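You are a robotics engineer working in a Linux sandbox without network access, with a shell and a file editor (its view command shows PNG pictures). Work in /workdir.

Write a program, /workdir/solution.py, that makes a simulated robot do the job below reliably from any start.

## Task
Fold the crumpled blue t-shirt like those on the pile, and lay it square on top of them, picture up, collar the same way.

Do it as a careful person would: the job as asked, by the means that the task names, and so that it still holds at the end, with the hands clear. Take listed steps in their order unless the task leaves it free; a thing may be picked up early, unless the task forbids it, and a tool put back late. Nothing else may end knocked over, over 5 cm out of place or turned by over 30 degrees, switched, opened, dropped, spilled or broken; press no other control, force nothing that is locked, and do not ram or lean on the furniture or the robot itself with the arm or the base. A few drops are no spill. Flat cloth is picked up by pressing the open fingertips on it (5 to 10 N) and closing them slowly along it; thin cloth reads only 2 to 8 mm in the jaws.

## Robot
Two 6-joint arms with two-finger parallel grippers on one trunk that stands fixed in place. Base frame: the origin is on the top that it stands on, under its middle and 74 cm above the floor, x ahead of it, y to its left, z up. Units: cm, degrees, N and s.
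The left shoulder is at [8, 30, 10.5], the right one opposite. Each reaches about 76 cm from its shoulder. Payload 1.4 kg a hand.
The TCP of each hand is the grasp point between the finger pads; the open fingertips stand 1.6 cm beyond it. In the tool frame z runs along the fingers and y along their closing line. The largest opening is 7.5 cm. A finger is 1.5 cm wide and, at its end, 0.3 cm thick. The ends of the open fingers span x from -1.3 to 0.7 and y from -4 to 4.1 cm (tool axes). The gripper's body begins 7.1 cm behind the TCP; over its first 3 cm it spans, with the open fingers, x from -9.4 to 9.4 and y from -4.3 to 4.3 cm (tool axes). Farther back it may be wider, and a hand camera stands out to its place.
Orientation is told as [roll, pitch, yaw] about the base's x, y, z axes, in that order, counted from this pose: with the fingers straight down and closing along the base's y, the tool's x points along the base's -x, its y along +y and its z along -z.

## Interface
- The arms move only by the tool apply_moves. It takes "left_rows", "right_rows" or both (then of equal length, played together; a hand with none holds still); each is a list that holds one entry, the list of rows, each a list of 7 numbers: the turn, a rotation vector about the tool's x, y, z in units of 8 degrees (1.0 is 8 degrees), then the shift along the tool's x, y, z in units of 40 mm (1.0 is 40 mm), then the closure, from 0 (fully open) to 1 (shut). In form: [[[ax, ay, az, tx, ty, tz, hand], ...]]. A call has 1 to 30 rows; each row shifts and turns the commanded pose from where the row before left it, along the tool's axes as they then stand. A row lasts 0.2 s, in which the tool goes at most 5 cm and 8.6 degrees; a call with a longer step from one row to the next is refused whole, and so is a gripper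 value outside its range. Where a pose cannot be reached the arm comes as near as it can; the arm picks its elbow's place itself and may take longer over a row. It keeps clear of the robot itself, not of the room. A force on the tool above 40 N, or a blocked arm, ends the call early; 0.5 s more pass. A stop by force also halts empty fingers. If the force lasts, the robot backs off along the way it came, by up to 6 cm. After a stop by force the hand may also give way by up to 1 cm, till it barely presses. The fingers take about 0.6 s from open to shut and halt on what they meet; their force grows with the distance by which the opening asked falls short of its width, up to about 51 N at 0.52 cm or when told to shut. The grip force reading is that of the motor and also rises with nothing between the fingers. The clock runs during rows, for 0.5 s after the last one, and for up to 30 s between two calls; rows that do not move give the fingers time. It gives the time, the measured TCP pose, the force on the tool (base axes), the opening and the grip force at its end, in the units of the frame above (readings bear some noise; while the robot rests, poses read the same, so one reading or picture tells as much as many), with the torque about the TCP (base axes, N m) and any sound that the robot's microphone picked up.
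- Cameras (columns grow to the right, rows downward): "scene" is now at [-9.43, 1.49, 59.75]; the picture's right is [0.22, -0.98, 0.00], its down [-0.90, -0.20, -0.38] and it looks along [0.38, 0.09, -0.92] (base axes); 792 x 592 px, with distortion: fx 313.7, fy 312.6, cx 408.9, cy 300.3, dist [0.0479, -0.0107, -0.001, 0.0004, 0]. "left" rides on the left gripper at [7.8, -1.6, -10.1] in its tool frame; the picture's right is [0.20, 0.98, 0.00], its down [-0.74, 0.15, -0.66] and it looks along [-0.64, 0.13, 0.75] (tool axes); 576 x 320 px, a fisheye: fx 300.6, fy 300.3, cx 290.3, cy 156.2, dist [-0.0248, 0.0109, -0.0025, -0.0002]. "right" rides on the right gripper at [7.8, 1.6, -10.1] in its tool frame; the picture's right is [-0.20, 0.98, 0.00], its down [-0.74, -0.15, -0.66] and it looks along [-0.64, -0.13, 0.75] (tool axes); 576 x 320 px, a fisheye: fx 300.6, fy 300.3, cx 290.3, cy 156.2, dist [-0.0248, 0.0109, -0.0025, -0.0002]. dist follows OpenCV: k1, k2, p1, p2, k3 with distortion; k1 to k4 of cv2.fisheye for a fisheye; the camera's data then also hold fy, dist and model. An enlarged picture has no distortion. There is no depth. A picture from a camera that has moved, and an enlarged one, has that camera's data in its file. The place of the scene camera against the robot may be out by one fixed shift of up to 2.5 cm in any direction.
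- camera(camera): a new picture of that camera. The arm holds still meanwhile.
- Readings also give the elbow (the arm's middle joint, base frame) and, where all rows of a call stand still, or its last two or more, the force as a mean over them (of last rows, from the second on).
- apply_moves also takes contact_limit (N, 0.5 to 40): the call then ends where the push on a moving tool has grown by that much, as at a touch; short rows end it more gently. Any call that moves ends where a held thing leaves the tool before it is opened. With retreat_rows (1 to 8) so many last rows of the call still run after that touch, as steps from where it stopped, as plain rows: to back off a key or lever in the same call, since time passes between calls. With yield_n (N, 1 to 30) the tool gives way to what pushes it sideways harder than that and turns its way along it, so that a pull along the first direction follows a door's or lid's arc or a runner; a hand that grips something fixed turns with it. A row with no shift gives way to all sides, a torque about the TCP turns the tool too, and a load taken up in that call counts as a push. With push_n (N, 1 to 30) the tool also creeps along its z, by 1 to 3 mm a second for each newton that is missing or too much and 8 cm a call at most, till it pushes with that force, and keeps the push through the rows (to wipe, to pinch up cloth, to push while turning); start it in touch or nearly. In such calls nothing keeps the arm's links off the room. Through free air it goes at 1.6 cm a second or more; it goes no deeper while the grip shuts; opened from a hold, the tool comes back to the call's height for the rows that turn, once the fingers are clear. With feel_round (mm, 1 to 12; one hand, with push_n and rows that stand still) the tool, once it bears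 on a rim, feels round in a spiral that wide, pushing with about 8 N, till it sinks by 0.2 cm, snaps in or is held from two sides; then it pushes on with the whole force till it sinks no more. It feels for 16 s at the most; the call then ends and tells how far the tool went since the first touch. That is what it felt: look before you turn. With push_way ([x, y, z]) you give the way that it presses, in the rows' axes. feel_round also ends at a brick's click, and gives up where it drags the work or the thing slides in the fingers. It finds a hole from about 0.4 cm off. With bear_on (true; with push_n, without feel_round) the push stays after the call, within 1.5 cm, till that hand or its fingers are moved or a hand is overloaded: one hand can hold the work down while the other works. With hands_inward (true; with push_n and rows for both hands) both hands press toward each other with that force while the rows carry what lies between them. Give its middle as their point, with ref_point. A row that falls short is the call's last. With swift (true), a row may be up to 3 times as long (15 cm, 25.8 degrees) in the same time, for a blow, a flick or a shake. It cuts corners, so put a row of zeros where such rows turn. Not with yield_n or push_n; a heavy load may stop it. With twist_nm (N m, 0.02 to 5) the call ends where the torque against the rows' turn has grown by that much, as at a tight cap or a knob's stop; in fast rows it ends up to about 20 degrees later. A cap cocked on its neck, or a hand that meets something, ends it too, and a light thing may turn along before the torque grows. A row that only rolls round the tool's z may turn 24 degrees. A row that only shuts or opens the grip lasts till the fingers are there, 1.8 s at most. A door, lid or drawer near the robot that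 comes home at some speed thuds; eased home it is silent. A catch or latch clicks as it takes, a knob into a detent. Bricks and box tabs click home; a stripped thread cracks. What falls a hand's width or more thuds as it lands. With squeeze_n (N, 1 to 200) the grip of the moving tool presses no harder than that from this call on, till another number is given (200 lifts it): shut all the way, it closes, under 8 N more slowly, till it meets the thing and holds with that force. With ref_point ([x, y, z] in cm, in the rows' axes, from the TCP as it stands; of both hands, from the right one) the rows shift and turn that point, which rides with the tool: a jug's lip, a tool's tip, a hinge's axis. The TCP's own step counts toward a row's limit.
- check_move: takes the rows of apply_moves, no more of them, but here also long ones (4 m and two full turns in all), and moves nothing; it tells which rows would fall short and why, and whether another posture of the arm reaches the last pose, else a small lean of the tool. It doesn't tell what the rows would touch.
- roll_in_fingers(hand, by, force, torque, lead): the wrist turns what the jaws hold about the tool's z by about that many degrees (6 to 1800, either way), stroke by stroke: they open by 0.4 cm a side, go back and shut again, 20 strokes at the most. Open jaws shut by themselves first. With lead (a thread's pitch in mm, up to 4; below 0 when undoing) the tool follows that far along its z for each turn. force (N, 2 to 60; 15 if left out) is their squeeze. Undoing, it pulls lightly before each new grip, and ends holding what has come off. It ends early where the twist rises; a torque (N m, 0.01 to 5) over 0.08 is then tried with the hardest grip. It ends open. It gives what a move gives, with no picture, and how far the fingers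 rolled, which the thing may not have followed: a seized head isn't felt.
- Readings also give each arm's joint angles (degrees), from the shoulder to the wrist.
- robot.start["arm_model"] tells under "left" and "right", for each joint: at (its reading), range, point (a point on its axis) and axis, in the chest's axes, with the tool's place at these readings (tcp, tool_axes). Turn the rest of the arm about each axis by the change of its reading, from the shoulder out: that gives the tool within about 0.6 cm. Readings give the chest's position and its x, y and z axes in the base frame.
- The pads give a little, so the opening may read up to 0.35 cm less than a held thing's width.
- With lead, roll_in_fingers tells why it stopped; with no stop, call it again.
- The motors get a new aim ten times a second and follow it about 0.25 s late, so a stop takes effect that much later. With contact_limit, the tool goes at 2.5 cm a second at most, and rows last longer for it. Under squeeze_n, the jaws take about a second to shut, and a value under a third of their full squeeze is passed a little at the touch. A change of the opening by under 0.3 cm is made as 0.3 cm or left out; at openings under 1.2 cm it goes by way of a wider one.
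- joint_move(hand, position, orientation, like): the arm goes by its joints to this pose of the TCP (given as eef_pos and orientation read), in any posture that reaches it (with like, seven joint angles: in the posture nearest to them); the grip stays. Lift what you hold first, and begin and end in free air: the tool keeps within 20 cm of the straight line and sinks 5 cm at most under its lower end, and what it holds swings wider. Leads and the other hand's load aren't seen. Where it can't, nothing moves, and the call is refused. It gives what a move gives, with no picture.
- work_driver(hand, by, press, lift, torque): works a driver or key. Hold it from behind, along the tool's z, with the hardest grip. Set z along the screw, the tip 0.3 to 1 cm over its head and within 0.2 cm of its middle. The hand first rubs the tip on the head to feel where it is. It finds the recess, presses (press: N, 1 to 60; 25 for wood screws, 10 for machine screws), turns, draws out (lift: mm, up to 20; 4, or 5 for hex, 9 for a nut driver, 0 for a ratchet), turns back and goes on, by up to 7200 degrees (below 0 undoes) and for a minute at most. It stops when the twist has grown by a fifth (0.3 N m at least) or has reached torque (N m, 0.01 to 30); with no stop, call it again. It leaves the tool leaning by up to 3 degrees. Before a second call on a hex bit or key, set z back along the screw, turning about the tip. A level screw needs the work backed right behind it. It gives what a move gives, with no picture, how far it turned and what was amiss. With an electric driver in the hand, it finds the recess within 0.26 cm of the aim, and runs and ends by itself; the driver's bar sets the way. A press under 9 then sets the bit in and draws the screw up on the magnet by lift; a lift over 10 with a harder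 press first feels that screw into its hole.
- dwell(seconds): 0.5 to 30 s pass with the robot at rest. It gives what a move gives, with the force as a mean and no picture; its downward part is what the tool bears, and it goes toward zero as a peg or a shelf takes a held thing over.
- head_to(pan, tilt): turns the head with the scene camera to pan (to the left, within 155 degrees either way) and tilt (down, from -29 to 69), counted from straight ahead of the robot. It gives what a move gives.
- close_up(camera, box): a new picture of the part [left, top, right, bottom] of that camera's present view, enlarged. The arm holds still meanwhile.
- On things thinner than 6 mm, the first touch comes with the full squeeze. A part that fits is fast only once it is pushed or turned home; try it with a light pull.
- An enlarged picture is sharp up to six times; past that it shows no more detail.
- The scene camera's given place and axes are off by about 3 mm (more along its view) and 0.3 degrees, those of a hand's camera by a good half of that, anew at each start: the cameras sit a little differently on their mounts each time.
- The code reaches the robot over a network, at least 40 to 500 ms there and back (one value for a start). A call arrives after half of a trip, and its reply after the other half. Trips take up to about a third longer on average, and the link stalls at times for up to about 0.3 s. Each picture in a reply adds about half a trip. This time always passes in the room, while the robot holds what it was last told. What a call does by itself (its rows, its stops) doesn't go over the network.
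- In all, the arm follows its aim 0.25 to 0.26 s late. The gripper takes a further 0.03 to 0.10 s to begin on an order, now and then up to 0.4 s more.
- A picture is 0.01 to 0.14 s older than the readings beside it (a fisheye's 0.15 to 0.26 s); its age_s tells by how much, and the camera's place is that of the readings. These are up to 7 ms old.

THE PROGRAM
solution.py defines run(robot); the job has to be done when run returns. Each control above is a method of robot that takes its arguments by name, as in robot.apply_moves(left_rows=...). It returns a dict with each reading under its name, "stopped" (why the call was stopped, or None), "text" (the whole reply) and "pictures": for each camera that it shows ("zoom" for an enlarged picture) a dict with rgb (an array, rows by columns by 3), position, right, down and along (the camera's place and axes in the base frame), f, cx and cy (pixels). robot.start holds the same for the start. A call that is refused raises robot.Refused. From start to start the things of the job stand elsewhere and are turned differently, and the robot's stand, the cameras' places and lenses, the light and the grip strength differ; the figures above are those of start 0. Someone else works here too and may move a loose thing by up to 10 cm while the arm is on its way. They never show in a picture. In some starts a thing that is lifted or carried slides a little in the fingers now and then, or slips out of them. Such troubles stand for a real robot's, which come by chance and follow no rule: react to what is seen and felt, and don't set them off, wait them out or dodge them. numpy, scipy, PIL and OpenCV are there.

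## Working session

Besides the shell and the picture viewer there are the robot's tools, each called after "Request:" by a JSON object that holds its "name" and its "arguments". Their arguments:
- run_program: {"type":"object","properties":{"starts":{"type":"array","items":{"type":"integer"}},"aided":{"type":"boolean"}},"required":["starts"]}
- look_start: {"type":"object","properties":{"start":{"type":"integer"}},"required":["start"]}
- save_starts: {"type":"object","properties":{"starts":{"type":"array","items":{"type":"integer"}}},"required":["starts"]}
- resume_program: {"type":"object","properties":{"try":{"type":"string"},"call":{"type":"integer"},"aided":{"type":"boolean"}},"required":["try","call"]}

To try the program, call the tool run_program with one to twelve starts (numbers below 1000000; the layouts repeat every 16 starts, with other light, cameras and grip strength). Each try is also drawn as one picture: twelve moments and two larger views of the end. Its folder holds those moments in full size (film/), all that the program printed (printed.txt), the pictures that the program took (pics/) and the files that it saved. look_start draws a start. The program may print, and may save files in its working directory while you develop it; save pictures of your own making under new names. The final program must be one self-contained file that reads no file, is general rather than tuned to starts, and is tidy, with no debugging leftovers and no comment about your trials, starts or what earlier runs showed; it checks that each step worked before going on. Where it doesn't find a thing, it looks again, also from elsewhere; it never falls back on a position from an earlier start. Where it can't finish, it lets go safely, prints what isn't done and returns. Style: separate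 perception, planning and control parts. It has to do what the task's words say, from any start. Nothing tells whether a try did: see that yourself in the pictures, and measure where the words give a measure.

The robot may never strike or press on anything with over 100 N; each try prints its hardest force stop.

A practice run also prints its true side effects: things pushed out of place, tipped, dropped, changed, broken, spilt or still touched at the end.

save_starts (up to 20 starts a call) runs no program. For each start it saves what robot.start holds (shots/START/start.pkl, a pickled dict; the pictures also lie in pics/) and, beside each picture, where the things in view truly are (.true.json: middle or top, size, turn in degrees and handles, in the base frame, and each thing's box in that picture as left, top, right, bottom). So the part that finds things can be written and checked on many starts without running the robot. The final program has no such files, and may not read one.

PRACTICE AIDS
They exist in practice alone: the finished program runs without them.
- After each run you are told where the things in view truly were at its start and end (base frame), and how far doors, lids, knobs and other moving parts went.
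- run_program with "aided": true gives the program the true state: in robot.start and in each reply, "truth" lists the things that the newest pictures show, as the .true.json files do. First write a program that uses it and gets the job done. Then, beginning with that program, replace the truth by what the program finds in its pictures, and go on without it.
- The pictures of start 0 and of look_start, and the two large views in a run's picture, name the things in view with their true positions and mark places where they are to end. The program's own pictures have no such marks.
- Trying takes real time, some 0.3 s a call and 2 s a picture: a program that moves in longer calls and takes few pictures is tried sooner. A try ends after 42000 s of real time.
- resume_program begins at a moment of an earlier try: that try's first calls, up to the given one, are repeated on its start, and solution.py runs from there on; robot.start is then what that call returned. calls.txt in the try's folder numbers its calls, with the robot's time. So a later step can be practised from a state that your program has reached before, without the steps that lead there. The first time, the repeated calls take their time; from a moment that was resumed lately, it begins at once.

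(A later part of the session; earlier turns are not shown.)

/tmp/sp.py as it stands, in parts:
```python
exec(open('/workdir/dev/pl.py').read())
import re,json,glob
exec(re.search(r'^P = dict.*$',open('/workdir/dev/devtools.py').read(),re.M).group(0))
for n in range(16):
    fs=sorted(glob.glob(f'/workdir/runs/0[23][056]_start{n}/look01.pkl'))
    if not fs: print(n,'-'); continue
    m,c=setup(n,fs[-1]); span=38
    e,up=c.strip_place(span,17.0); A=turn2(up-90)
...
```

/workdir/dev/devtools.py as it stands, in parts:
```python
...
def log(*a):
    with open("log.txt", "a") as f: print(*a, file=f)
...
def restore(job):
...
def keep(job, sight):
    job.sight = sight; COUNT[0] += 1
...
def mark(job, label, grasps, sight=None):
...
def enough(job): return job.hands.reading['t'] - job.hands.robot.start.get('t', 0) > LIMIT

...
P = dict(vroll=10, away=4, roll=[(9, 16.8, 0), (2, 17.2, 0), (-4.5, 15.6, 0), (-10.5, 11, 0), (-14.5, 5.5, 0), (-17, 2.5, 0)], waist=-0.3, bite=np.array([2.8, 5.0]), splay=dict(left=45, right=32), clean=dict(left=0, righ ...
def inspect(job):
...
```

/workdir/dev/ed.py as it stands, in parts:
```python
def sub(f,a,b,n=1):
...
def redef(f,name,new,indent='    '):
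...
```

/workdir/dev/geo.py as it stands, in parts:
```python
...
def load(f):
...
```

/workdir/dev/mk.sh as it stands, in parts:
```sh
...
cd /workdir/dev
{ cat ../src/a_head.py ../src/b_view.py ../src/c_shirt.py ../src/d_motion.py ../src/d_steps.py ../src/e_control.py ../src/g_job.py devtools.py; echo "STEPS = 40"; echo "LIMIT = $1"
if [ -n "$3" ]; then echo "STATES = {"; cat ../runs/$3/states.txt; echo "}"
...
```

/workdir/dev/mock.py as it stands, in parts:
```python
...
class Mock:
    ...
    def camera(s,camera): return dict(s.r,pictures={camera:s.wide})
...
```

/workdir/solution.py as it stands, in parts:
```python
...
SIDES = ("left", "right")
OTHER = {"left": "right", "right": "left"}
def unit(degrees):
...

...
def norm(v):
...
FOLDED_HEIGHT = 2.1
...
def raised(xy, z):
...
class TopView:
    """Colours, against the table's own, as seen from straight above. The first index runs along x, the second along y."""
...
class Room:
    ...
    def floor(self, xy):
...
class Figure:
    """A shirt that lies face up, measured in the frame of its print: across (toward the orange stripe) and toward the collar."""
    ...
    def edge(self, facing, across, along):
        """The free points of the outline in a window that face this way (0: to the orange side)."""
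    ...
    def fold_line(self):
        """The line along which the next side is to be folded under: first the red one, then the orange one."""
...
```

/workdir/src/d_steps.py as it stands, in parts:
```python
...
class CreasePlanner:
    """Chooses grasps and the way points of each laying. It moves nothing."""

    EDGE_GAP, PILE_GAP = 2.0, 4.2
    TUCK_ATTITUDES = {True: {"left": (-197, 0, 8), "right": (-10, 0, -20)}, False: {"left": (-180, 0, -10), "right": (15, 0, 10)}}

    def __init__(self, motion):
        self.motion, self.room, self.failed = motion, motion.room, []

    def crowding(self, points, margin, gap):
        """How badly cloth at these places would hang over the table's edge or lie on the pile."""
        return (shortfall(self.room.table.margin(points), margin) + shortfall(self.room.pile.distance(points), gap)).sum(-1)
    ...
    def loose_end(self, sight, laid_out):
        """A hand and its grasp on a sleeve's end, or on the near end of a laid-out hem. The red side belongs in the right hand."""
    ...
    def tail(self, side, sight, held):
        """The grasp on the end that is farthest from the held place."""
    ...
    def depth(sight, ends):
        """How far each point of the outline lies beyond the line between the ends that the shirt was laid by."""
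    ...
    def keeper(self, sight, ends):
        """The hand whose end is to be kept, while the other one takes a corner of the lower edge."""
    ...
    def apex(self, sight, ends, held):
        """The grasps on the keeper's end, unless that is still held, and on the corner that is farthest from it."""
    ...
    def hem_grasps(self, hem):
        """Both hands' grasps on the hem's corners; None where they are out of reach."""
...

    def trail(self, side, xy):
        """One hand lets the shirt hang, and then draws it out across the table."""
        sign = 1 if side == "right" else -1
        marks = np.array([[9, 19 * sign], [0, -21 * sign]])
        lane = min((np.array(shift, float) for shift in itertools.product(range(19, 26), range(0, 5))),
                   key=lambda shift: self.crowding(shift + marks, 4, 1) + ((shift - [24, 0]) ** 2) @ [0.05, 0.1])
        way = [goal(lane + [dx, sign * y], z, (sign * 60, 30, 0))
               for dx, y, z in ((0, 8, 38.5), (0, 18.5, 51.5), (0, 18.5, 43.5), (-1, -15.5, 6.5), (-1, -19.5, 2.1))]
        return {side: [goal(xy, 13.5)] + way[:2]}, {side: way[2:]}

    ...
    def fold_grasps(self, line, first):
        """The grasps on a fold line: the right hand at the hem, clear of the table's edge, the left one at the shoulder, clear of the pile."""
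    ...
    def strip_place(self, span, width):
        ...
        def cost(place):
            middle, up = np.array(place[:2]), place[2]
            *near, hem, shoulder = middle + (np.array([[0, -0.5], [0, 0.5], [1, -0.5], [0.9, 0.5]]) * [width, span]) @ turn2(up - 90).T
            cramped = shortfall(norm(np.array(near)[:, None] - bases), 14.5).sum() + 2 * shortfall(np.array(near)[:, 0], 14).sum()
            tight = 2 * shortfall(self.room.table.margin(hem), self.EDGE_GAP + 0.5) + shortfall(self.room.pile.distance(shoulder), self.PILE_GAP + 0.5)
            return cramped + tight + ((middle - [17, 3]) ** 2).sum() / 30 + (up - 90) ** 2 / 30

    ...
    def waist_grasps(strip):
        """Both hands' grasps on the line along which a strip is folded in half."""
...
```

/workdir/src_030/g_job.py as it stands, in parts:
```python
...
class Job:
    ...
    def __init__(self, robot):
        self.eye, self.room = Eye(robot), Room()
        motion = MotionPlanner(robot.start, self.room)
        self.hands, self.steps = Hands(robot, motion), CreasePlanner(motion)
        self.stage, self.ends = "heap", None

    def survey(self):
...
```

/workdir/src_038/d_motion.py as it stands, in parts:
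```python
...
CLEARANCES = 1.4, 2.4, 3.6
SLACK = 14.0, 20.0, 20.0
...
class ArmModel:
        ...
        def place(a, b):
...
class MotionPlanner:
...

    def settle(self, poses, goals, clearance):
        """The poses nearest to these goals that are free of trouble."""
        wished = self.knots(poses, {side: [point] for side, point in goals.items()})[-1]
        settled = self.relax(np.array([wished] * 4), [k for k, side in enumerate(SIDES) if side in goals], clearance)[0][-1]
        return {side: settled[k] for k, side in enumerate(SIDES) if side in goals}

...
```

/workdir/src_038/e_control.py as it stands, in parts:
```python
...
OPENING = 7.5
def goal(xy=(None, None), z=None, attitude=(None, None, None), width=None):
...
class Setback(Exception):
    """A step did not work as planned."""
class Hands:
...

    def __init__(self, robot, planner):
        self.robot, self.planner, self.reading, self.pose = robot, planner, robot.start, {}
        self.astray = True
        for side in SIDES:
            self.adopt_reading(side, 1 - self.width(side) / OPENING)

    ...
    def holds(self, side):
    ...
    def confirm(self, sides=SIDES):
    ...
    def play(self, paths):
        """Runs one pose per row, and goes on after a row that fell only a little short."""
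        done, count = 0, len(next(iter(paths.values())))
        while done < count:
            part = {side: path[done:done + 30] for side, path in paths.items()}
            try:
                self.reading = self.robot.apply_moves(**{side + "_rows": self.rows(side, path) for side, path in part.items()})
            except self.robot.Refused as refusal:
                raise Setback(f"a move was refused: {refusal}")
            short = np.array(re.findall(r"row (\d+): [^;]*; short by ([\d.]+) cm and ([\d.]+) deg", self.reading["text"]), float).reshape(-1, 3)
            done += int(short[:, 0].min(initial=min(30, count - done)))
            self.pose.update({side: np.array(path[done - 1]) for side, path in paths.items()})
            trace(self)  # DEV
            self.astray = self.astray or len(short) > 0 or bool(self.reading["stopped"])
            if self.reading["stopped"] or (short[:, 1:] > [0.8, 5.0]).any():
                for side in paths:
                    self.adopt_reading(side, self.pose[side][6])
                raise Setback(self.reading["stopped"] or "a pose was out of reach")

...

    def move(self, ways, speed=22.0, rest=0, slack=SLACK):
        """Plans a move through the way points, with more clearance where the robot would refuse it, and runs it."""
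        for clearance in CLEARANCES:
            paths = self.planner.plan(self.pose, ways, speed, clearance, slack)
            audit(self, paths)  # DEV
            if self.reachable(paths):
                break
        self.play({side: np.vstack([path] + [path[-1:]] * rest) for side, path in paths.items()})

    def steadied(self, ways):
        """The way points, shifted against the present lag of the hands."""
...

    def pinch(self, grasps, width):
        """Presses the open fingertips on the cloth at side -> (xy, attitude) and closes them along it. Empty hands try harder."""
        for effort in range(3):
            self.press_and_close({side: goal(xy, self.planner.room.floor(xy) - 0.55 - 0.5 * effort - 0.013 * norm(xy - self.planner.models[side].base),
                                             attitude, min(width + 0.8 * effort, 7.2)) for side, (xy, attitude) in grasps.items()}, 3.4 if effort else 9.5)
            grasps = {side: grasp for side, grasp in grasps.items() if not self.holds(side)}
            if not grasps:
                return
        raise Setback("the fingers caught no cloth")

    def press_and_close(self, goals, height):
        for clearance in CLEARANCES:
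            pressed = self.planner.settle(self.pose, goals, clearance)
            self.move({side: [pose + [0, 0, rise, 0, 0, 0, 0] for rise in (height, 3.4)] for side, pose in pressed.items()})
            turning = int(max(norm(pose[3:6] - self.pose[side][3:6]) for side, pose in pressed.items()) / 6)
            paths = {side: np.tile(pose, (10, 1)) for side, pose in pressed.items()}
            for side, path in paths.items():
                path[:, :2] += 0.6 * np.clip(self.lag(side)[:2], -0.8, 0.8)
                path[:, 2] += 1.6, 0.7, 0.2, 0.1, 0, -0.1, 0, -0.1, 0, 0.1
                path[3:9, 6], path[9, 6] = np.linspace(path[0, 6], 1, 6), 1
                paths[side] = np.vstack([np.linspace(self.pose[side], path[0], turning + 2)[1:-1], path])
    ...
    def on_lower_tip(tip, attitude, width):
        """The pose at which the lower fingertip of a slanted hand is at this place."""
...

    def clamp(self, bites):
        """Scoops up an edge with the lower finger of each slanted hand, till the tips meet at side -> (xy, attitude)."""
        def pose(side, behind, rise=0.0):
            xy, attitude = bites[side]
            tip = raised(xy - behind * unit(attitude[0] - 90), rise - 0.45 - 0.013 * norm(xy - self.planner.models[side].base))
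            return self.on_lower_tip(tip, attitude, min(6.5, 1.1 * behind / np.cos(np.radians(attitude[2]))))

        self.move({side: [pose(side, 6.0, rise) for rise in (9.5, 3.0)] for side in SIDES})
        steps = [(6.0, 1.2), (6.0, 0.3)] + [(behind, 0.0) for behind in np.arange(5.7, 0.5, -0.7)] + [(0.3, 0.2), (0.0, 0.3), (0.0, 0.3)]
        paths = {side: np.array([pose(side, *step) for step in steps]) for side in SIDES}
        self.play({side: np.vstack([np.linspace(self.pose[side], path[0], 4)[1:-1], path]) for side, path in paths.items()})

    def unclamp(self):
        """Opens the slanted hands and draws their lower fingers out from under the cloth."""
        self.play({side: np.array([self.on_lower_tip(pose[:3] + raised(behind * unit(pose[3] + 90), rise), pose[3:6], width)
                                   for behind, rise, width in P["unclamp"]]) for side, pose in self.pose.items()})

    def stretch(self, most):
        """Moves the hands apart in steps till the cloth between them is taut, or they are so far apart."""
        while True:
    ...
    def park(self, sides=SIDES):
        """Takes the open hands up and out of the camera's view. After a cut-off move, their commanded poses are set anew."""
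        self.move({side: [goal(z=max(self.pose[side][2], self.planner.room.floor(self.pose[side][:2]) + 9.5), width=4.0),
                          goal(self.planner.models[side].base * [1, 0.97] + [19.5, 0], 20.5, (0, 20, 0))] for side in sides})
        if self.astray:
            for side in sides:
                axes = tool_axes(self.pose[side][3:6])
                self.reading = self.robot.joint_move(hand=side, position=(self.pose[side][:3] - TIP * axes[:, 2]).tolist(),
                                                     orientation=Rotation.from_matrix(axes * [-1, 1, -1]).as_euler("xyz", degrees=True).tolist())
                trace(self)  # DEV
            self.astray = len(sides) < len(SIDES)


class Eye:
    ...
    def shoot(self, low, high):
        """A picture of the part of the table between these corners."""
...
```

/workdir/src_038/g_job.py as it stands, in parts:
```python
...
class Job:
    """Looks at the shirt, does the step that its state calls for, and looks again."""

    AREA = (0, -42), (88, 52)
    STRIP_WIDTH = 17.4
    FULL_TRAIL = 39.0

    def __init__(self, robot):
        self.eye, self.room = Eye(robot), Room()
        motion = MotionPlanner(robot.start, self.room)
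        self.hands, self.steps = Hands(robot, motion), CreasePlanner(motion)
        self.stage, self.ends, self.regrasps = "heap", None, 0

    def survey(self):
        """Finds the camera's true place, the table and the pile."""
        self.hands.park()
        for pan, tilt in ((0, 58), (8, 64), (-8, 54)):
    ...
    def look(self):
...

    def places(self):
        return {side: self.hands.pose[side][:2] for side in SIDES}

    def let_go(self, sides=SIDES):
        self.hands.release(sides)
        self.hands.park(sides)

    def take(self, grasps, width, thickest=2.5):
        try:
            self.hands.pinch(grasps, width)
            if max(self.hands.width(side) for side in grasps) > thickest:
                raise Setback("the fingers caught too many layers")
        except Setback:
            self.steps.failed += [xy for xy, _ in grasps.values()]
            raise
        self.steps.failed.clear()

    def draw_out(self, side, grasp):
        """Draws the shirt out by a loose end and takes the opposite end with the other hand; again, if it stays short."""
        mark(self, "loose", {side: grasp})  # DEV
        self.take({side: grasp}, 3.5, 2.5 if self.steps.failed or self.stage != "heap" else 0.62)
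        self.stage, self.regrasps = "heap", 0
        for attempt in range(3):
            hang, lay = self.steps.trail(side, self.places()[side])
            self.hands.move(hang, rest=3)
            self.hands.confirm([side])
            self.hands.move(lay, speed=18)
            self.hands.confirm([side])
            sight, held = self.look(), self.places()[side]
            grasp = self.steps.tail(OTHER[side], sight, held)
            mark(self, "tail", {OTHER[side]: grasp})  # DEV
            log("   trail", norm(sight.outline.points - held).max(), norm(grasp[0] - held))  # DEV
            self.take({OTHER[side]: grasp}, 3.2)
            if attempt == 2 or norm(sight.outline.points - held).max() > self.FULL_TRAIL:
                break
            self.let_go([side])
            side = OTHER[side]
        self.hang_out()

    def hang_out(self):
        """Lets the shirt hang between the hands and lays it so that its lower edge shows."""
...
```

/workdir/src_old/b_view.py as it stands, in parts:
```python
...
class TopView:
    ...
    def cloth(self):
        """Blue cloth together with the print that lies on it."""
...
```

View /workdir/pics/t.png

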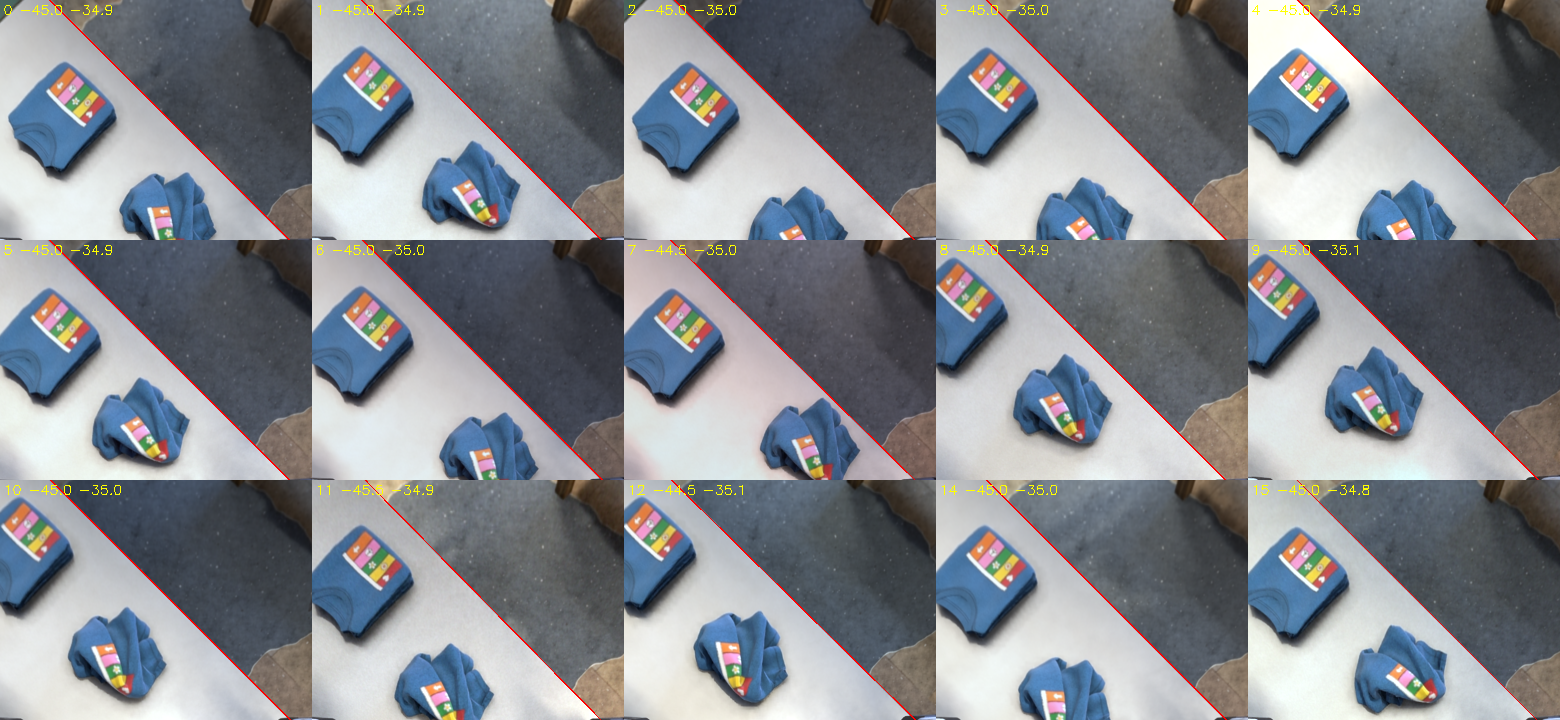

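```bash
cd /workdir; cat > /tmp/e.py <<'E'
exec(open('/workdir/dev/ed.py').read())
sub('d_steps.py','EDGE_GAP, PILE_GAP = 2.0, 4.2','EDGE_GAP, PILE_GAP = 1.5, 4.2')
sub('d_steps.py','((middle - [17, 3]) ** 2).sum() / 30','(middle - [16.5, 1.5]) ** 2 @ [0.05, 0.1]')
sub('d_steps.py','''        way = [goal(lane''','''        way = [goal(lane''')
sub('d_steps.py','def trail(self, side, xy):','def trail(self, side, place):')
sub('d_steps.py','return {side: [goal(xy, 13.5)] + way[:2]}','return {side: [goal(place[:2], max(place[2], self.room.floor(place[:2]) + 13.5))] + way[:2]}')
sub('d_motion.py','''    def settle(self, poses, goals, clearance):''','''    def settle(self, poses, goals, clearance):''')
sub('d_motion.py','''if side in goals], clearance)[0][-1]''','''if side in goals], clearance, (7, 20, 20))[0][-1]''')
redef('e_control.py','pinch','''
    def pinch(self, grasps, width):
        """Presses the open fingertips on the cloth at side -> (xy, attitude) and closes them along it. Empty hands try harder."""
        for effort in range(3):
            goals = {side: goal(xy, self.pressing_level(side, xy) - 0.5 * effort, attitude, min(width + 0.8 * effort, 7.2))
                     for side, (xy, attitude) in grasps.items()}
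            try:
                self.press_and_close(goals, 3.4 if effort else 9.5)
                grasps = {side: grasp for side, grasp in grasps.items() if not self.holds(side)}
            except Setback as setback:
                if "left the tool" not in str(setback):
                    raise
            if not grasps:
                return
        raise Setback("the fingers caught no cloth")

    def pressing_level(self, side, xy):
        """The height to ask for, so that the soft arm presses the fingertips lightly on what is at xy."""
        return self.planner.room.floor(xy) - 0.55 - 0.013 * norm(xy - self.planner.models[side].base)
''')
redef('e_control.py','clamp','''
    def clamp(self, bites):
        """Scoops up an edge with the lower finger of each slanted hand, till the tips meet at side -> (xy, attitude)."""
        def pose(side, behind, rise=0.0):
            (xy, attitude), (widest, taper) = bites[side], self.SCOOPS[side]
            tip = raised(xy - behind * unit(attitude[0] - 90), self.pressing_level(side, xy) + 0.1 + rise)
            return self.on_lower_tip(tip, attitude, min(widest, taper * behind))

        self.move({side: [pose(side, 5.8, rise) for rise in (9.5, 3.0)] for side in SIDES}, clearances=CLEARANCES[1:])
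        steps = [(5.8, 1.2), (5.8, 0.3)] + [(behind, 0.0) for behind in (5.5, 4.7, 3.9, 3.2, 2.6, 2.0, 1.4, 0.9, 0.6)]
        steps += [(0.35, 0.1), (0.15, 0.2), (0.0, 0.3), (0.0, 0.3)]
        paths = {side: np.array([pose(side, *step) for step in steps]) for side in SIDES}
        self.play({side: np.vstack([np.linspace(self.pose[side], path[0], 4)[1:-1], path]) for side, path in paths.items()})
''')
redef('e_control.py','unclamp','''
    def unclamp(self):
        """Opens the slanted hands and draws their lower fingers out from under the cloth, while the upper ones stroke its edges down."""
        ways = {side: [tuple(self.on_lower_tip(pose[:3] + raised(behind * unit(pose[3] + 90), rise), pose[3:6], width))
                       for behind, rise, width in P["unclamp"][side]] for side, pose in self.pose.items()}
        self.move(ways, speed=5)
''')
sub('e_control.py','''    def __init__(self, robot, planner):
        self.robot, self.planner, self.reading''','''    SCOOPS = {"left": (6.5, 2.2), "right": (5.0, 6.0)}

    def __init__(self, robot, planner):
        self.robot, self.planner, self.reading''')
sub('e_control.py','def move(self, ways, speed=22.0, rest=0, slack=SLACK):','def move(self, ways, speed=22.0, rest=0, slack=SLACK, clearances=CLEARANCES):')
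sub('e_control.py','''        for clearance in CLEARANCES:
            paths = self.planner.plan''','''        for clearance in clearances:
            paths = self.planner.plan''')
redef('e_control.py','release','''
    def release(self, sides=SIDES, width=3.5, away=(0.0, 0.0)):
        """Opens the hands while they rise a little and draw away by this shift."""
        self.play({side: np.array([[*self.pose[side][:3] + share * np.r_[away, 0.4], *self.pose[side][3:6], min(self.pose[side][6], 1 - opening / OPENING)]
                                   for share, opening in ((0.1, width / 2), (0.6, width), (1.0, width))]) for side in sides})
''')
sub('e_control.py','goal(self.planner.models[side].base * [1, 0.97] + [19.5, 0], 20.5, (0, 20, 0))]','goal(self.planner.models[side].base + 19.5 * unit(self.PARKED[side]), 20.5, (self.PARKED[side], 20, 0))]')
sub('e_control.py','''    SCOOPS =''','''    PARKED = {"left": 14, "right": 0}
    SCOOPS =''')
sub('e_control.py','(short[:, 1:] > [0.8, 5.0]).any()','(short[:, 1:] > [1.5, 9.0]).any()')
s=open('/workdir/src/g_job.py').read()
a=s.index("    def places(self):")
s=s[:a]+'''    def places(self):
        return {side: self.hands.pose[side][:2] for side in SIDES}

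    def held(self):
        return [side for side in SIDES if self.hands.holds(side)]

    def let_go(self, sides=SIDES, away=(0.0, 0.0)):
        self.hands.release(sides, away=away)
        self.hands.park(sides)

    def take(self, grasps, width, thickest=2.5):
        """Pinches the cloth. Where that fails, the hands let go again and the places are avoided next time."""
        try:
            self.hands.pinch(grasps, width)
            if max(self.hands.width(side) for side in grasps) > thickest:
                raise Setback("the fingers caught too many layers")
        except Setback:
            self.steps.failed += [xy for xy, _ in grasps.values()]
            self.hands.release(list(grasps))
            raise
        self.steps.failed.clear()

    def draw_out(self, side):
        """Draws the shirt out by the held end and takes the opposite end. A poor hold is then given up for the new one."""
        self.stage, self.regrasps = "heap", 0
        hang, lay = self.steps.trail(side, self.hands.pose[side])
        self.hands.move(hang, rest=3)
        self.hands.confirm([side])
        self.hands.move(lay, speed=18)
        self.hands.confirm([side])
        sight, held = self.look(), self.places()[side]
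        grasp = self.steps.tail(OTHER[side], sight, held)
        mark(self, "tail", {OTHER[side]: grasp})  # DEV
        log("   trail", norm(sight.outline.points - held).max(), norm(grasp[0] - held))  # DEV
        self.take({OTHER[side]: grasp}, 3.2)
        poor = norm(sight.outline.points - held).max() < self.FULL_TRAIL or self.hands.width(side) > self.THICK
        self.swaps = (self.swaps + 1) % 3 if poor else 0
        if self.swaps:
            self.let_go([side])

    def show_tail(self, lower):
        """Lets the shirt hang between the hands, lays it so that its lower edge shows, and looks at it."""
        self.hands.move(self.steps.hang(self.places()), speed=20)
        self.hands.stretch(44.0)
        self.hands.confirm()
        self.hands.move(self.steps.show_tail(norm(self.places()["left"] - self.places()["right"]), lower), speed=16)
        self.hands.confirm()
        return self.look()

    def hang_out(self):
        """Shows the lower edge. If that is the hem, both hands let go for it; else one hand does, for a better hold."""
        self.stage, sight = "heap", self.show_tail(0)
        hem = sight.hem(whole=False)
        if hem is not None and hem[:, 0].min() < 21.5:
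            mark(self, "again", {})  # DEV
            sight = self.show_tail(min(25.5 - hem[:, 0].min(), 6))
            hem = sight.hem(whole=False)
        ends, self.regrasps = self.places(), self.regrasps + 1
        mark(self, "held" if hem is None else "heldhem", {})  # DEV
        log("   depth", self.steps.depth(sight, ends).max(), hem)  # DEV
        if hem is not None:
            self.let_go()
        elif self.steps.depth(sight, ends).max() > 11 and self.regrasps < 5:
            self.let_go([OTHER[self.steps.keeper(sight, ends)]])
        else:
            return self.let_go([max(SIDES, key=self.hands.width)])
        self.ends = ends

    def spread(self, grasps):
        self.take(grasps, 3.2)
        hang, lay = self.steps.spread({side: xy for side, (xy, _) in grasps.items()})
        self.hands.move(hang, speed=18, rest=3)
        self.hands.confirm()
        self.hands.move(lay, speed=15)
        self.stage = "laid out"
        self.let_go()

    def tuck(self, grasps, first):
        self.take(grasps, P["topen"])
        hang, lay, outward = self.steps.tuck({side: xy for side, (xy, _) in grasps.items()}, self.STRIP_WIDTH, first)
        self.hands.move(hang, speed=14, rest=2)
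        self.hands.confirm()
        self.hands.move(lay, speed=10)
        self.let_go(away=P["taway"] * outward)

    def halve(self, strip):
        grasps = self.steps.waist_grasps(strip)
        mark(self, "strip", grasps)  # DEV
        self.take({side: (xy - P["slide"][side], attitude) for side, (xy, attitude) in grasps.items()}, P["open"])
        way = self.steps.halve({side: xy for side, (xy, _) in grasps.items()}, strip.length)
        self.hands.move({side: way[side][:1] for side in SIDES}, speed=12, slack=P["slack"], clearances=CLEARANCES[1:])
        self.hands.confirm()
        self.hands.move({side: way[side][1:] for side in SIDES}, speed=P["vroll"], slack=P["slack"], clearances=CLEARANCES[1:])
        self.hands.release(width=P["release"])
        self.hands.move({side: [goal(xy - back * unit(strip.up), self.hands.pose[side][2] + rise) for back, rise in ((0.6, 1.8), (4, 3.5))]
                         for side, xy in self.places().items()}, speed=10)
        self.hands.park()

    def stack(self, packet):
        """Takes the packet by its sides and lays it on the pile. Returns False if the hands missed some of its layers."""
        bite = self.steps.bite(packet, 0.5 * self.misses)
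        clamps = self.steps.clamps(packet, bite)
        mark(self, "packet", clamps)  # DEV
        self.hands.clamp(clamps)
        snap(self)  # DEV
        if min(self.hands.width(side) for side in SIDES) < self.ALL_LAYERS and self.misses < 2:
            self.misses += 1
            self.hands.unclamp()
            self.hands.park()
            return False
        self.misses = 0
        lift, carry, lay = self.steps.stack(packet, bite, P["shift"])
        self.hands.move(lift, speed=12, rest=2)
        self.hands.confirm()
        self.hands.move(carry, speed=P["vcarry"], rest=3)
        self.hands.confirm()
        self.hands.move(self.hands.steadied(lay), speed=P["vlay"], rest=2)
        snap(self)  # DEV
        mark(self, "laid", {}, self.look_at_pile())  # DEV
        self.hands.unclamp()
        self.hands.park()
        return True

    def look_at_pile(self):
        low, high = self.room.pile.centre - 22, self.room.pile.centre + 22
        self.eye.shoot(*self.AREA)  # DEV
        view = TopView(self.eye.shoot(low, high), self.room.table, low, high, 10, self.room.pile.height + FOLDED_HEIGHT)
        keep(self, None)  # DEV
        return view

    def fold(self, sight):
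        """Does the next step of the folding, if the shirt lies well for one. Returns whether it did."""
        figure = Figure(sight)
        strip = figure.strip(self.STRIP_WIDTH)
        if strip:
            self.halve(strip)
            return True
        packet = figure.near is None and figure.packet(self.room.pile.size)
        if packet:
            if self.stack(packet):
                mark(self, "done", {}, self.look_at_pile())  # DEV
                inspect(self)  # DEV
                self.stage = "done"
            return True
        line = figure.fold_line()
        grasps = line and self.steps.fold_grasps(line, figure.near is None)
        if grasps:
            mark(self, "tuck", grasps)  # DEV
            self.tuck(grasps, figure.near is None)
        return bool(grasps)

    def advance(self):
        """Does the one step that the hands' holds and the shirt's look call for."""
        held, ends, self.ends = self.held(), self.ends, None
        if len(held) == 2:
            return self.hang_out()
        if held and not ends:
            return self.draw_out(held[0])
        sight = self.look()
        if not held and sight.print.whole and self.fold(sight):
            return
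        hem = sight.hem()
        grasps = hem is not None and not self.steps.failed and self.steps.hem_grasps(hem)
        if grasps:
            mark(self, "hem", grasps)  # DEV
            return self.let_go(held) if held else self.spread(grasps)
        if ends:
            grasps = self.steps.apex(sight, ends, held)
            mark(self, "apex", grasps)  # DEV
            return self.take(grasps, 3.2)
        side, grasp = self.steps.loose_end(sight, self.stage == "laid out")
        mark(self, "loose", {side: grasp})  # DEV
        self.take({side: grasp}, 3.5, 2.5 if self.steps.failed or self.stage != "heap" else self.THICK)

    def recover(self, again):
        """After a setback the empty hands go out of the way; after two in a row, both hands let go."""
        sides = [side for side in SIDES if again or not self.hands.holds(side)]
        if sides:
            self.let_go(sides)


def run(robot):
    job = Job(robot)
    restore(job)  # DEV
    if not job.survey():
        print("Not done: the pile of folded shirts was not found.")
        return
    setbacks = 0
    while job.stage != "done" and not enough(job):
        try:
            if setbacks:
                job.recover(setbacks > 1)
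            job.advance()
            setbacks = 0
        except Setback as setback:
            log("SETBACK", setback)  # DEV
            setbacks += 1
            if setbacks > 6: break  # DEV
    try: job.stage == "done" or mark(job, "end", {}, job.look())  # DEV
    except Setback: pass  # DEV
'''
s=s.replace('''    FULL_TRAIL = 39.0
''','''    FULL_TRAIL = 39.0
    THICK = 0.62
    ALL_LAYERS = 0.55
''').replace('''self.stage, self.ends, self.regrasps = "heap", None, 0''','''self.stage, self.ends = "heap", None
        self.regrasps = self.swaps = self.misses = 0''')
open('/workdir/src/g_job.py','w').write(s)
s=open('/workdir/dev/devtools.py').read()
import re
s=re.sub(r'^P = dict.*$','''P = dict(vroll=10, roll=[(9, 16.8, 0), (2, 17.2, 0), (-4.5, 15.6, 0), (-10.5, 11, 0), (-14.5, 5.5, 0), (-17, 2.5, 0)], waist=-0.3, half=5.5, along=3.5, slant=dict(left=22, right=45), low=1.5, widen=0.6, shift=np.array([0.5, 0.3]), slide=dict(left=np.zeros(2), right=np.array([0.3, 0.6])), unclamp=dict(right=[(0, 0, 1.5), (0, 0, 3), (0.5, 0, 3.5), (3.5, 0.1, 3.5), (5.5, 1, 3.5)], left=[(0.7, 0, 1.5), (1.6, 0, 3), (3.2, 0.1, 3), (4.5, 0.6, 3), (6.5, 1.0, 3)]), near=6.8, far=8.0, slack=(14, 11, 24), topen=4.0, taway=1.5, tstretch=0.8, tuck1=[(30.5, 33), (25.5, 21.5), (9, 4.5), (4.5, 2.0), (0.5, 1.2)], tuck2=[(14, 15.5), (6.5, 4.6), (3, 2.0), (-1.0, 1.2)], inset=2.2, rlean=42, llean=-10, open=7.0, vcarry=16, vlay=11, release=3.0, stretch=0.8, snap=0)''',s,flags=re.M)
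open('/workdir/dev/devtools.py','w').write(s)
E
python3 /tmp/e.py; cat > dev/x.py <<'E'
def snap(job):
    job.hands.robot.camera(camera="right"); job.hands.robot.camera(camera="left")
E
dev/mk.sh 290 x.py; python3 /tmp/sp.py; cat > /tmp/m3.py <<'E'
import sys,os,runpy,pickle,numpy as np,glob,time
sys.path.insert(0,'/workdir/dev'); import mock
os.makedirs('/tmp/mock',exist_ok=True); os.chdir('/tmp/mock'); os.system('rm -f *')
g=runpy.run_path('/workdir/solution.py'); n=int(sys.argv[1])
class M(mock.Mock):
    def close_up(s,camera,box):
        return dict(s.r,pictures={'zoom':s.pics.pop(0)})
    def apply_moves(s,**k):
        r=super().apply_moves(**k)
        for q in ('left','right'):
            if getattr(s,'thick',0): r[q+'_gripper_width']=max(r[q+'_gripper_width'],.7)
        return r
r=M(n,[]); r.pics=[]
def L(run,k): return [dict(p[0]) for p in pickle.load(open(f'/workdir/runs/{run}/look{k:02d}.pkl','rb'))['pics']]
looks=[a.split(':') for a in sys.argv[2:]]
r.pics=[L(looks[0][0],1)[0]]+[p for run,ks in looks for k in ks.split(',') for p in L(run,int(k))]
job=g['Job'](r); job.eye.calibrate=lambda:True; g['restore'](job); job.survey()
st=job.stack
def stack(p): r.thick=1; return st(p)
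job.stack=stack
try:
    while job.stage!='done' and r.pics: t=time.time(); job.advance(); print('cpu',round(time.time()-t,1))
finally: os.system("grep -v '   H' log.txt | sed 's/ e\\[[^]]*\\]//g; s/ F[-0-9.]*//g; s/array//g' | cut -c1-170")
E
python3 /tmp/m3.py 5 035_start5:1,2,3,3,4,4,5,6,7 037_start5:2,3,3,3
```

```text
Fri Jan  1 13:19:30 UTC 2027
0 [13.5  0.5] 90 margin 0.8 pile 2.2 edge 49.4 [43.  21.4] [-10.  -3.  -3.] [ -3. -22.  -0.]
1 [15.  2.] 87 margin 1.9 pile 4.9 edge 50.7 [46.6 25. ] [ 0. -6. -0.] [ -1. -13.  -0.]
2 [13.5  0.5] 90 margin 1.1 pile 2.3 edge 49.9 [43.  21.6] [-10.  -3.  -3.] [ -3. -22.  -0.]
3 [15.   2.5] 87 margin 1.6 pile 4.7 edge 49.8 [46.5 24.9] [ -0. -10.  -1.] [ -1. -10.  -0.]
4 [15.  3.] 87 margin 1.8 pile 4.5 edge 49.7 [46.5 25.1] [ -0. -13.  -2.] [-1. -8. -0.]
5 [15.   2.5] 87 margin 1.7 pile 4.3 edge 50.1 [46.3 25.1] [ -0. -10.  -1.] [ -1. -10.  -0.]
6 [15.   2.5] 87 margin 1.3 pile 4.4 edge 49.5 [46.6 25. ] [  0. -10.  -1.] [ -1. -10.  -0.]
7 [15.  2.] 87 margin 1.8 pile 4.6 edge 50.1 [46.2 25.1] [ 0. -6. -0.] [ -1. -13.  -0.]
8 [17.5  5.5] 87 margin 2.1 pile 11.0 edge 50.0 [53.5 32.4] [  3. -21.  -0.] [0. 0. 0.]
9 [17.5  5.5] 87 margin 1.8 pile 10.4 edge 49.8 [53.8 32.4] [  3. -21.  -0.] [0. 0. 0.]
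10 [17.5  5.5] 87 margin 2.1 pile 10.5 edge 50.2 [53.6 31.9] [  3. -21.  -0.] [0. 0. 0.]
11 [16.5  1. ] 90 margin 3.7 pile 4.6 edge 51.5 [46.7 25. ] [0. 0. 0.] [ -2. -19.   0.]
12 [17.   4.5] 87 margin 2.2 pile 12.1 edge 50.3 [53.6 32.3] [  2. -16.  -0.] [-0. -1.  0.]
13 -
14 [16.5  1. ] 90 margin 9.8 pile 5.2 edge 51.4 [46.8 25.2] [  0. -10.  -0.] [ -2. -19.   0.]
15 [15.   2.5] 87 margin 1.8 pile 4.7 edge 50.0 [46.5 25.1] [ -0. -10.  -1.] [ -1. -10.  -0.]
[park>move] t=2.4 w=0 | l [24.9 34.7 20.5] a[14 20  0] w4.0 | r [ 25.5 -30.   20.5] a[ 0 20  0] w4.0 
[survey] t=2.4 w=0 | l [24.9 34.7 20.5] a[14 20  0] w4.0 | r [ 25.5 -30.   20.5] a[ 0 20  0] w4.0 
[survey] t=2.4 w=0 | l [24.9 34.7 20.5] a[14 20  0] w4.0 | r [ 25.5 -30.   20.5] a[ 0 20  0] w4.0 
== 1 loose {'right': (([29.1, -6.2]), ([115.3,   0. ,   0. ]))} t 2.4
[press_and_close>move] t=7.0 w=0 | l [24.9 34.7 20.5] a[14 20  0] w4.0 | r [29.1 -6.2  2.4] a[115   0   0] w3.5 
[pinch>press_and_close] t=9.8 w=0 | l [24.9 34.7 20.5] a[14 20  0] w4.0 | r [29.1 -6.2 -0.9] a[115   0   0] w0.3 
[draw_out>move] t=15.2 w=1 | l [24.9 34.7 20.5] a[14 20  0] w4.0 | r [23.  18.5 51.5] a[65 90  7] w0.3 
[draw_out>move] t=20.0 w=1 | l [24.9 34.7 20.5] a[14 20  0] w4.0 | r [ 22.  -19.5   2.1] a[68 27  0] w0.3 
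== 2 tail {'left': (([19.9, 21.8]), ([-76.5,   0. ,   0. ]))} t 20.0
   trail 43.8765030336819 41.3185483141467
[press_and_close>move] t=24.0 w=2 | l [19.9 21.8  2.6] a[-76   0   0] w3.2 | r [ 22.  -19.5   2.1] a[68 27  0] w0.3 
[pinch>press_and_close] t=26.8 w=2 | l [19.9 21.8 -0.7] a[-76   0   0] w0.3 | r [ 22.  -19.5   2.1] a[68 27  0] w0.3 
[show_tail>move] t=31.4 w=3 | l [37.5 25.7 41. ] a[-22  54  13] w0.3 | r [ 37.5 -15.7  41. ] a[25 55 -1] w0.3 
[show_tail>stretch] t=32.6 w=3 | l [37.5 27.  41. ] a[-22  54  13] w0.3 | r [ 37.5 -17.   41. ] a[25 55 -1] w0.3 
[show_tail>move] t=37.4 w=3 | l [13.5 22.5  2.5] a[ 10 -12 -12] w0.3 | r [ 13.5 -12.5   2.5] a[ 5  8 15] w0.3 
== 3 held {} t 37.4
   depth 19.700000000000003 None
[let_go>release] t=38.8 w=4 | l [13.5 22.5  2.9] a[ 10 -12 -12] w3.5 | r [ 13.5 -12.5   2.5] a[ 5  8 15] w0.3 
[park>move] t=41.4 w=4 | l [24.9 34.7 20.5] a[14 21  0] w4.0 | r [ 13.5 -12.5   2.5] a[ 5  8 15] w0.3 
== 4 apex {'left': (([30.8, 15. ]), ([46.9,  0. ,  0. ]))} t 41.4
[press_and_close>move] t=44.0 w=4 | l [30.8 15.   2.5] a[47  0  0] w3.2 | r [ 13.5 -12.5   2.5] a[ 5  8 15] w0.3 
[pinch>press_and_close] t=46.8 w=4 | l [30.8 15.  -0.8] a[47  0  0] w0.3 | r [ 13.5 -12.5   2.5] a[ 5  8 15] w0.3 
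[show_tail>move] t=52.6 w=5 | l [37.5 21.3 41. ] a[-24  54   9] w0.3 | r [ 37.5 -11.3  41. ] a[25 55  7] w0.3 
[show_tail>stretch] t=53.8 w=5 | l [37.5 22.8 41. ] a[-24  54   9] w0.3 | r [ 37.5 -12.8  41. ] a[25 55  7] w0.3 
[show_tail>stretch] t=55.0 w=5 | l [37.5 24.3 41. ] a[-24  54   9] w0.3 | r [ 37.5 -14.3  41. ] a[25 55  7] w0.3 
[show_tail>stretch] t=56.2 w=5 | l [37.5 25.8 41. ] a[-24  54   9] w0.3 | r [ 37.5 -15.8  41. ] a[25 55  7] w0.3 
[show_tail>stretch] t=57.4 w=5 | l [37.5 27.  41. ] a[-24  54   9] w0.3 | r [ 37.5 -17.   41. ] a[25 55  7] w0.3 
[show_tail>move] t=62.2 w=6 | l [13.5 22.5  2.5] a[ 10 -11 -12] w0.3 | r [ 13.5 -12.5   2.5] a[ 5  8 15] w0.3 
== 5 heldhem {} t 62.2
   depth 17.920965829783988 [[ 28.5 -12.7]
 [ 31.3  18.3]]
[let_go>release] t=63.6 w=6 | l [13.5 22.5  2.9] a[ 10 -11 -12] w3.5 | r [ 13.5 -12.5   2.9] a[ 5  8 15] w3.5 
[park>move] t=66.4 w=6 | l [24.9 34.7 20.5] a[14 21  0] w4.0 | r [ 25.5 -30.   20.5] a[ 0 20  0] w4.0 
== 6 hem {'right': (([ 26.5, -10. ]), ([19.9,  0. ,  0. ])), 'left': (([28.8, 16. ]), ([-30.1,   0. ,   0. ]))} t 66.4
[press_and_close>move] t=69.2 w=6 | l [28.8 16.   2.5] a[-30   0   0] w3.2 | r [ 26.5 -10.    2.5] a[20  0  0] w3.2 
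[pinch>press_and_close] t=72.0 w=6 | l [28.8 16.  -0.8] a[-30   0   0] w0.3 | r [ 26.5 -10.   -0.8] a[20  0  0] w0.3 
[spread>move] t=78.8 w=8 | l [45. 24. 47.] a[-125    8   65] w0.3 | r [19. 24. 47.] a[-69 -45  66] w0.3 
[spread>move] t=80.2 w=8 | l [45. 24. 47.] a[-125    8   65] w0.3 | r [19. 24. 47.] a[-69 -45  66] w0.3 
[spread>move] t=86.6 w=9 | l [ 45.  -18.    1.8] a[-97  45   1] w0.3 | r [ 19.  -18.    1.8] a[-65   0   0] w0.3 
[let_go>release] t=88.0 w=9 | l [ 45.  -18.    2.2] a[-97  45   1] w3.5 | r [ 19.  -18.    2.2] a[-65   0   0] w3.5 
[park>move] t=92.6 w=10 | l [24.9 34.7 20.5] a[14 20  0] w4.0 | r [ 25.5 -30.   20.5] a[ 0 20  0] w4.0 
== 7 tuck {'right': (([ 26.1, -17.8]), ([78.3,  0. ,  0. ])), 'left': (([27.2, 20.3]), ([-108.7,    0. ,    0. ]))} t 92.6
[press_and_close>move] t=97.4 w=10 | l [27.2 20.3  2.5] a[-109    0    0] w4.0 | r [ 26.1 -17.8   2.5] a[78  0  0] w4.0 
[pinch>press_and_close] t=100.2 w=10 | l [27.2 20.3 -0.8] a[-109    0    0] w0.3 | r [ 26.1 -17.8  -0.8] a[78  0  0] w0.3 
[tuck>move] t=104.8 w=10 | l [46.5 20.4 33. ] a[-112   -4   36] w0.3 | r [ 44.5 -17.6  33. ] a[ 79   8 -39] w0.3 
[tuck>move] t=110.6 w=10 | l [16.5 22.4  1.2] a[-107  -12    7] w0.3 | r [ 14.5 -16.5   1.2] a[ 74  -9 -20] w0.3 
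[let_go>release] t=112.0 w=10 | l [15.  22.5  1.6] a[-107  -12    7] w3.5 | r [ 13.  -16.4   1.6] a[ 74  -9 -20] w3.5 
   audit trouble 1.0 at row 0 of 20
[park>move] t=116.8 w=11 | l [24.9 34.7 20.5] a[14 21  0] w4.0 | r [ 25.5 -30.   20.5] a[ 0 20  0] w4.0 
== 8 tuck {'right': (([ 31.6, -15.2]), ([103.,   0.,   0.])), 'left': (([32.8, 20.1]), ([-92.,   0.,   0.]))} t 116.8
[press_and_close>move] t=121.2 w=11 | l [32.8 20.1  2.5] a[-92   0   0] w4.0 | r [ 31.6 -15.2   2.5] a[103   0   0] w4.0 
[pinch>press_and_close] t=124.0 w=11 | l [32.8 20.1 -0.8] a[-92   0   0] w0.3 | r [ 31.6 -15.2  -0.8] a[103   0   0] w0.3 
[tuck>move] t=127.2 w=11 | l [18.8 20.6 15.5] a[-90   9   4] w0.3 | r [ 17.6 -14.8  15.5] a[102   5  -2] w0.3 
[tuck>move] t=130.6 w=11 | l [33.8 20.5  1.2] a[-92   0 -10] w0.3 | r [ 32.6 -15.7   1.2] a[103   0  10] w0.3 
[let_go>release] t=132.0 w=11 | l [35.3 20.4  1.6] a[-92   0 -10] w3.5 | r [ 34.1 -15.7   1.6] a[103   0  10] w3.5 
[park>move] t=136.4 w=11 | l [24.9 34.7 20.5] a[14 20  0] w4.0 | r [ 25.5 -30.   20.5] a[ 0 20  0] w4.0 
   strip [ -8.2   8.3 -27.2  16.6   1.1]
== 9 strip {'right': (([19.8,  4.5]), ([-1.5, 42. ,  0. ])), 'left': (([31.9,  4.2]), ([ -1.5, -10. ,   0. ]))} t 136.4
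[press_and_close>move] t=139.6 w=12 | l [31.9  4.2  2.4] a[ -1 -10   0] w7.0 | r [19.5  3.9  2.4] a[-3 40  0] w7.0 
[pinch>press_and_close] t=142.4 w=12 | l [31.9  4.2 -0.9] a[ -1 -10   0] w0.3 | r [19.5  3.9 -0.9] a[-3 40  0] w0.3 
[halve>move] t=145.4 w=12 | l [32.6 13.6 17.5] a[ 14  -3 -16] w0.3 | r [19.7 13.9 17.5] a[11 44  7] w0.3 
[halve>move] t=150.0 w=12 | l [ 31.9 -13.5   2.6] a[15 -4 -6] w0.3 | r [ 19.  -13.2   2.6] a[-6 46  0] w0.3 
[halve>release] t=151.4 w=12 | l [ 31.9 -13.5   3. ] a[15 -4 -6] w3.0 | r [ 19.  -13.2   3. ] a[-6 46  0] w3.0 
[halve>move] t=153.2 w=12 | l [ 31.8 -17.5   6.5] a[ 16  -2 -16] w3.0 | r [ 18.9 -17.2   6.5] a[-6 46  0] w3.0 
[park>move] t=157.2 w=13 | l [24.9 34.7 20.5] a[14 20  0] w4.0 | r [ 25.5 -30.   20.5] a[ 0 20  0] w4.0 
   packet [-9.9 -6.4] [ 9.3 17.3] 0.9182372822199127 86.87911385164857
== 10 packet {'left': (([31.3, -1.8]), ([-93.1,  15. , -22. ])), 'right': (([20.3, -1.2]), ([ 86.9,   0. , -45. ]))} t 157.2
[clamp>move] t=161.6 w=13 | l [34.1 -2.   3.2] a[-93  17 -20] w6.5 | r [16.3 -1.   3.9] a[ 83  -4 -32] w5.0 
[stack>clamp] t=165.8 w=13 | l [31.3 -1.8 -0.7] a[-93  15 -22] w0.7 | r [20.3 -1.2 -0.6] a[ 87   0 -45] w0.7 
   audit trouble 0.7 at row 0 of 12
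[stack>move] t=169.4 w=13 | l [31.5 -9.8 21.2] a[-90  29   6] w0.7 | r [19.3 -9.2 21.2] a[ 89   3 -45] w0.7 
[stack>move] t=173.8 w=14 | l [57.8 22.4 21.9] a[-55  30  21] w0.7 | r [48.1 15.  21.9] a[128   2 -57] w0.7 
[stack>move] t=177.4 w=14 | l [50.4 32.   5.7] a[-47  27 -20] w0.7 | r [40.7 24.7  5.7] a[127   0 -45] w0.7 
== 11 laid {} t 177.4
[unclamp>move] t=180.4 w=14 | l [54.1 35.5  7.2] a[-44  32 -14] w3.0 | r [37.3 22.1  7.9] a[127   0 -45] w3.5 
[park>move] t=185.2 w=14 | l [24.9 34.7 20.5] a[14 20  0] w4.0 | r [ 25.5 -30.   20.5] a[ 0 20  0] w4.0 
== 12 done {} t 185.2
[inspect>move] t=188.4 w=14 | l [24.9 34.7 20.5] a[14 20  0] w4.0 | r [34.9 10.1  9. ] a[37 35  0] w7.5 
[inspect>move] t=191.4 w=14 | l [24.9 34.7 20.5] a[14 20  0] w4.0 | r [56.2  3.6 12. ] a[ 92  37 -20] w7.5 
[park>move] t=195.6 w=14 | l [24.9 34.7 20.5] a[14 20  0] w4.0 | r [ 25.5 -30.   20.5] a[ 0 20  0] w4.0 
[inspect>move] t=198.4 w=14 | l [34.5 38.7 10. ] a[-48  25   0] w7.5 | r [ 25.5 -30.   20.5] a[ 0 20  0] w4.0 
[park>move] t=201.6 w=14 | l [24.9 34.7 20.5] a[14 20  0] w4.0 | r [ 25.5 -30.   20.5] a[ 0 20  0] w4.0 
cpu 0.2
cpu 1.1
cpu 2.1
cpu 0.2
cpu 1.9
cpu 3.8
cpu 1.0
cpu 0.4
cpu 1.6
cpu 1.9
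```

```bash
cd /workdir; python3 - <<'E'
exec(open('/workdir/dev/ed.py').read())
sub('g_job.py','self.let_go(away=P["taway"] * outward)','self.let_go(away=P["taway"] * outward * first)')
E
dev/mk.sh 290 x.py; python3 /tmp/m3.py 0 035_start0:1,2,3,3,4,5,6 037_start5:2,3,3,3 | grep -E "==|audit|Error|halve|tuck>"; cp -r src src_039
```

```text
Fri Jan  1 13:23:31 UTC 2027
== 1 loose {'right': (([ 18.4, -12.7]), ([99.8,  0. ,  0. ]))} t 2.4
== 2 tail {'left': (([24. , 20.3]), ([-101.1,    0. ,    0. ]))} t 19.4
== 3 heldhem {} t 37.4
== 4 hem {'right': (([23.9, -9.3]), ([22.6,  0. ,  0. ])), 'left': (([24.9, 15.5]), ([-27.4,   0. ,   0. ]))} t 41.4
== 5 tuck {'right': (([ 22.7, -21.3]), ([83.6,  0. ,  0. ])), 'left': (([20.3, 16.2]), ([-103.4,    0. ,    0. ]))} t 66.0
[tuck>move] t=78.2 w=7 | l [44.  19.3 33. ] a[-109   -1   36] w0.3 | r [ 44.  -18.3  33. ] a[ 81   4 -40] w0.3 
[tuck>move] t=84.0 w=8 | l [14.  19.7  1.2] a[-118   -6    6] w0.3 | r [ 14.  -18.7   1.2] a[ 72 -19 -20] w0.3 
== 6 tuck {'right': (([ 28.8, -17.6]), ([106.9,   0. ,   0. ])), 'left': (([27.6, 17.8]), ([-88.1,   0. ,   0. ]))} t 90.4
[tuck>move] t=100.8 w=8 | l [13.6 17.4 15.5] a[-87  11  -1] w0.3 | r [ 14.8 -18.   15.5] a[106   9  -6] w0.3 
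[tuck>move] t=104.2 w=8 | l [28.6 18.3  1.2] a[-88   0 -10] w0.3 | r [ 29.8 -17.9   1.2] a[107   0  10] w0.3 
== 7 strip {'right': (([15.4,  1.7]), ([-0.8, 42. ,  0. ])), 'left': (([26.9,  1.6]), ([ -0.8, -10. ,   0. ]))} t 110.2
[halve>move] t=119.2 w=9 | l [27.4 10.8 17.3] a[  6  -4 -14] w0.3 | r [15.2 11.  17.3] a[ 6 45  2] w0.3 
[halve>move] t=123.8 w=9 | l [ 27.  -15.9   2.6] a[10 -8 -7] w0.3 | r [ 14.8 -15.7   2.6] a[-11  38  -1] w0.3 
[halve>release] t=125.2 w=9 | l [ 27.  -15.9   3. ] a[10 -8 -7] w3.0 | r [ 14.8 -15.7   3. ] a[-11  38  -1] w3.0 
[halve>move] t=127.0 w=9 | l [ 27.  -19.9   6.5] a[ 11  -9 -18] w3.0 | r [ 14.8 -19.7   6.5] a[-14  34 -13] w3.0 
== 8 packet {'left': (([31.3, -1.7]), ([-93.1,  15. , -22. ])), 'right': (([20.4, -1.1]), ([ 86.9,   0. , -45. ]))} t 131.0
== 9 laid {} t 151.2
== 10 done {} t 159.0
```

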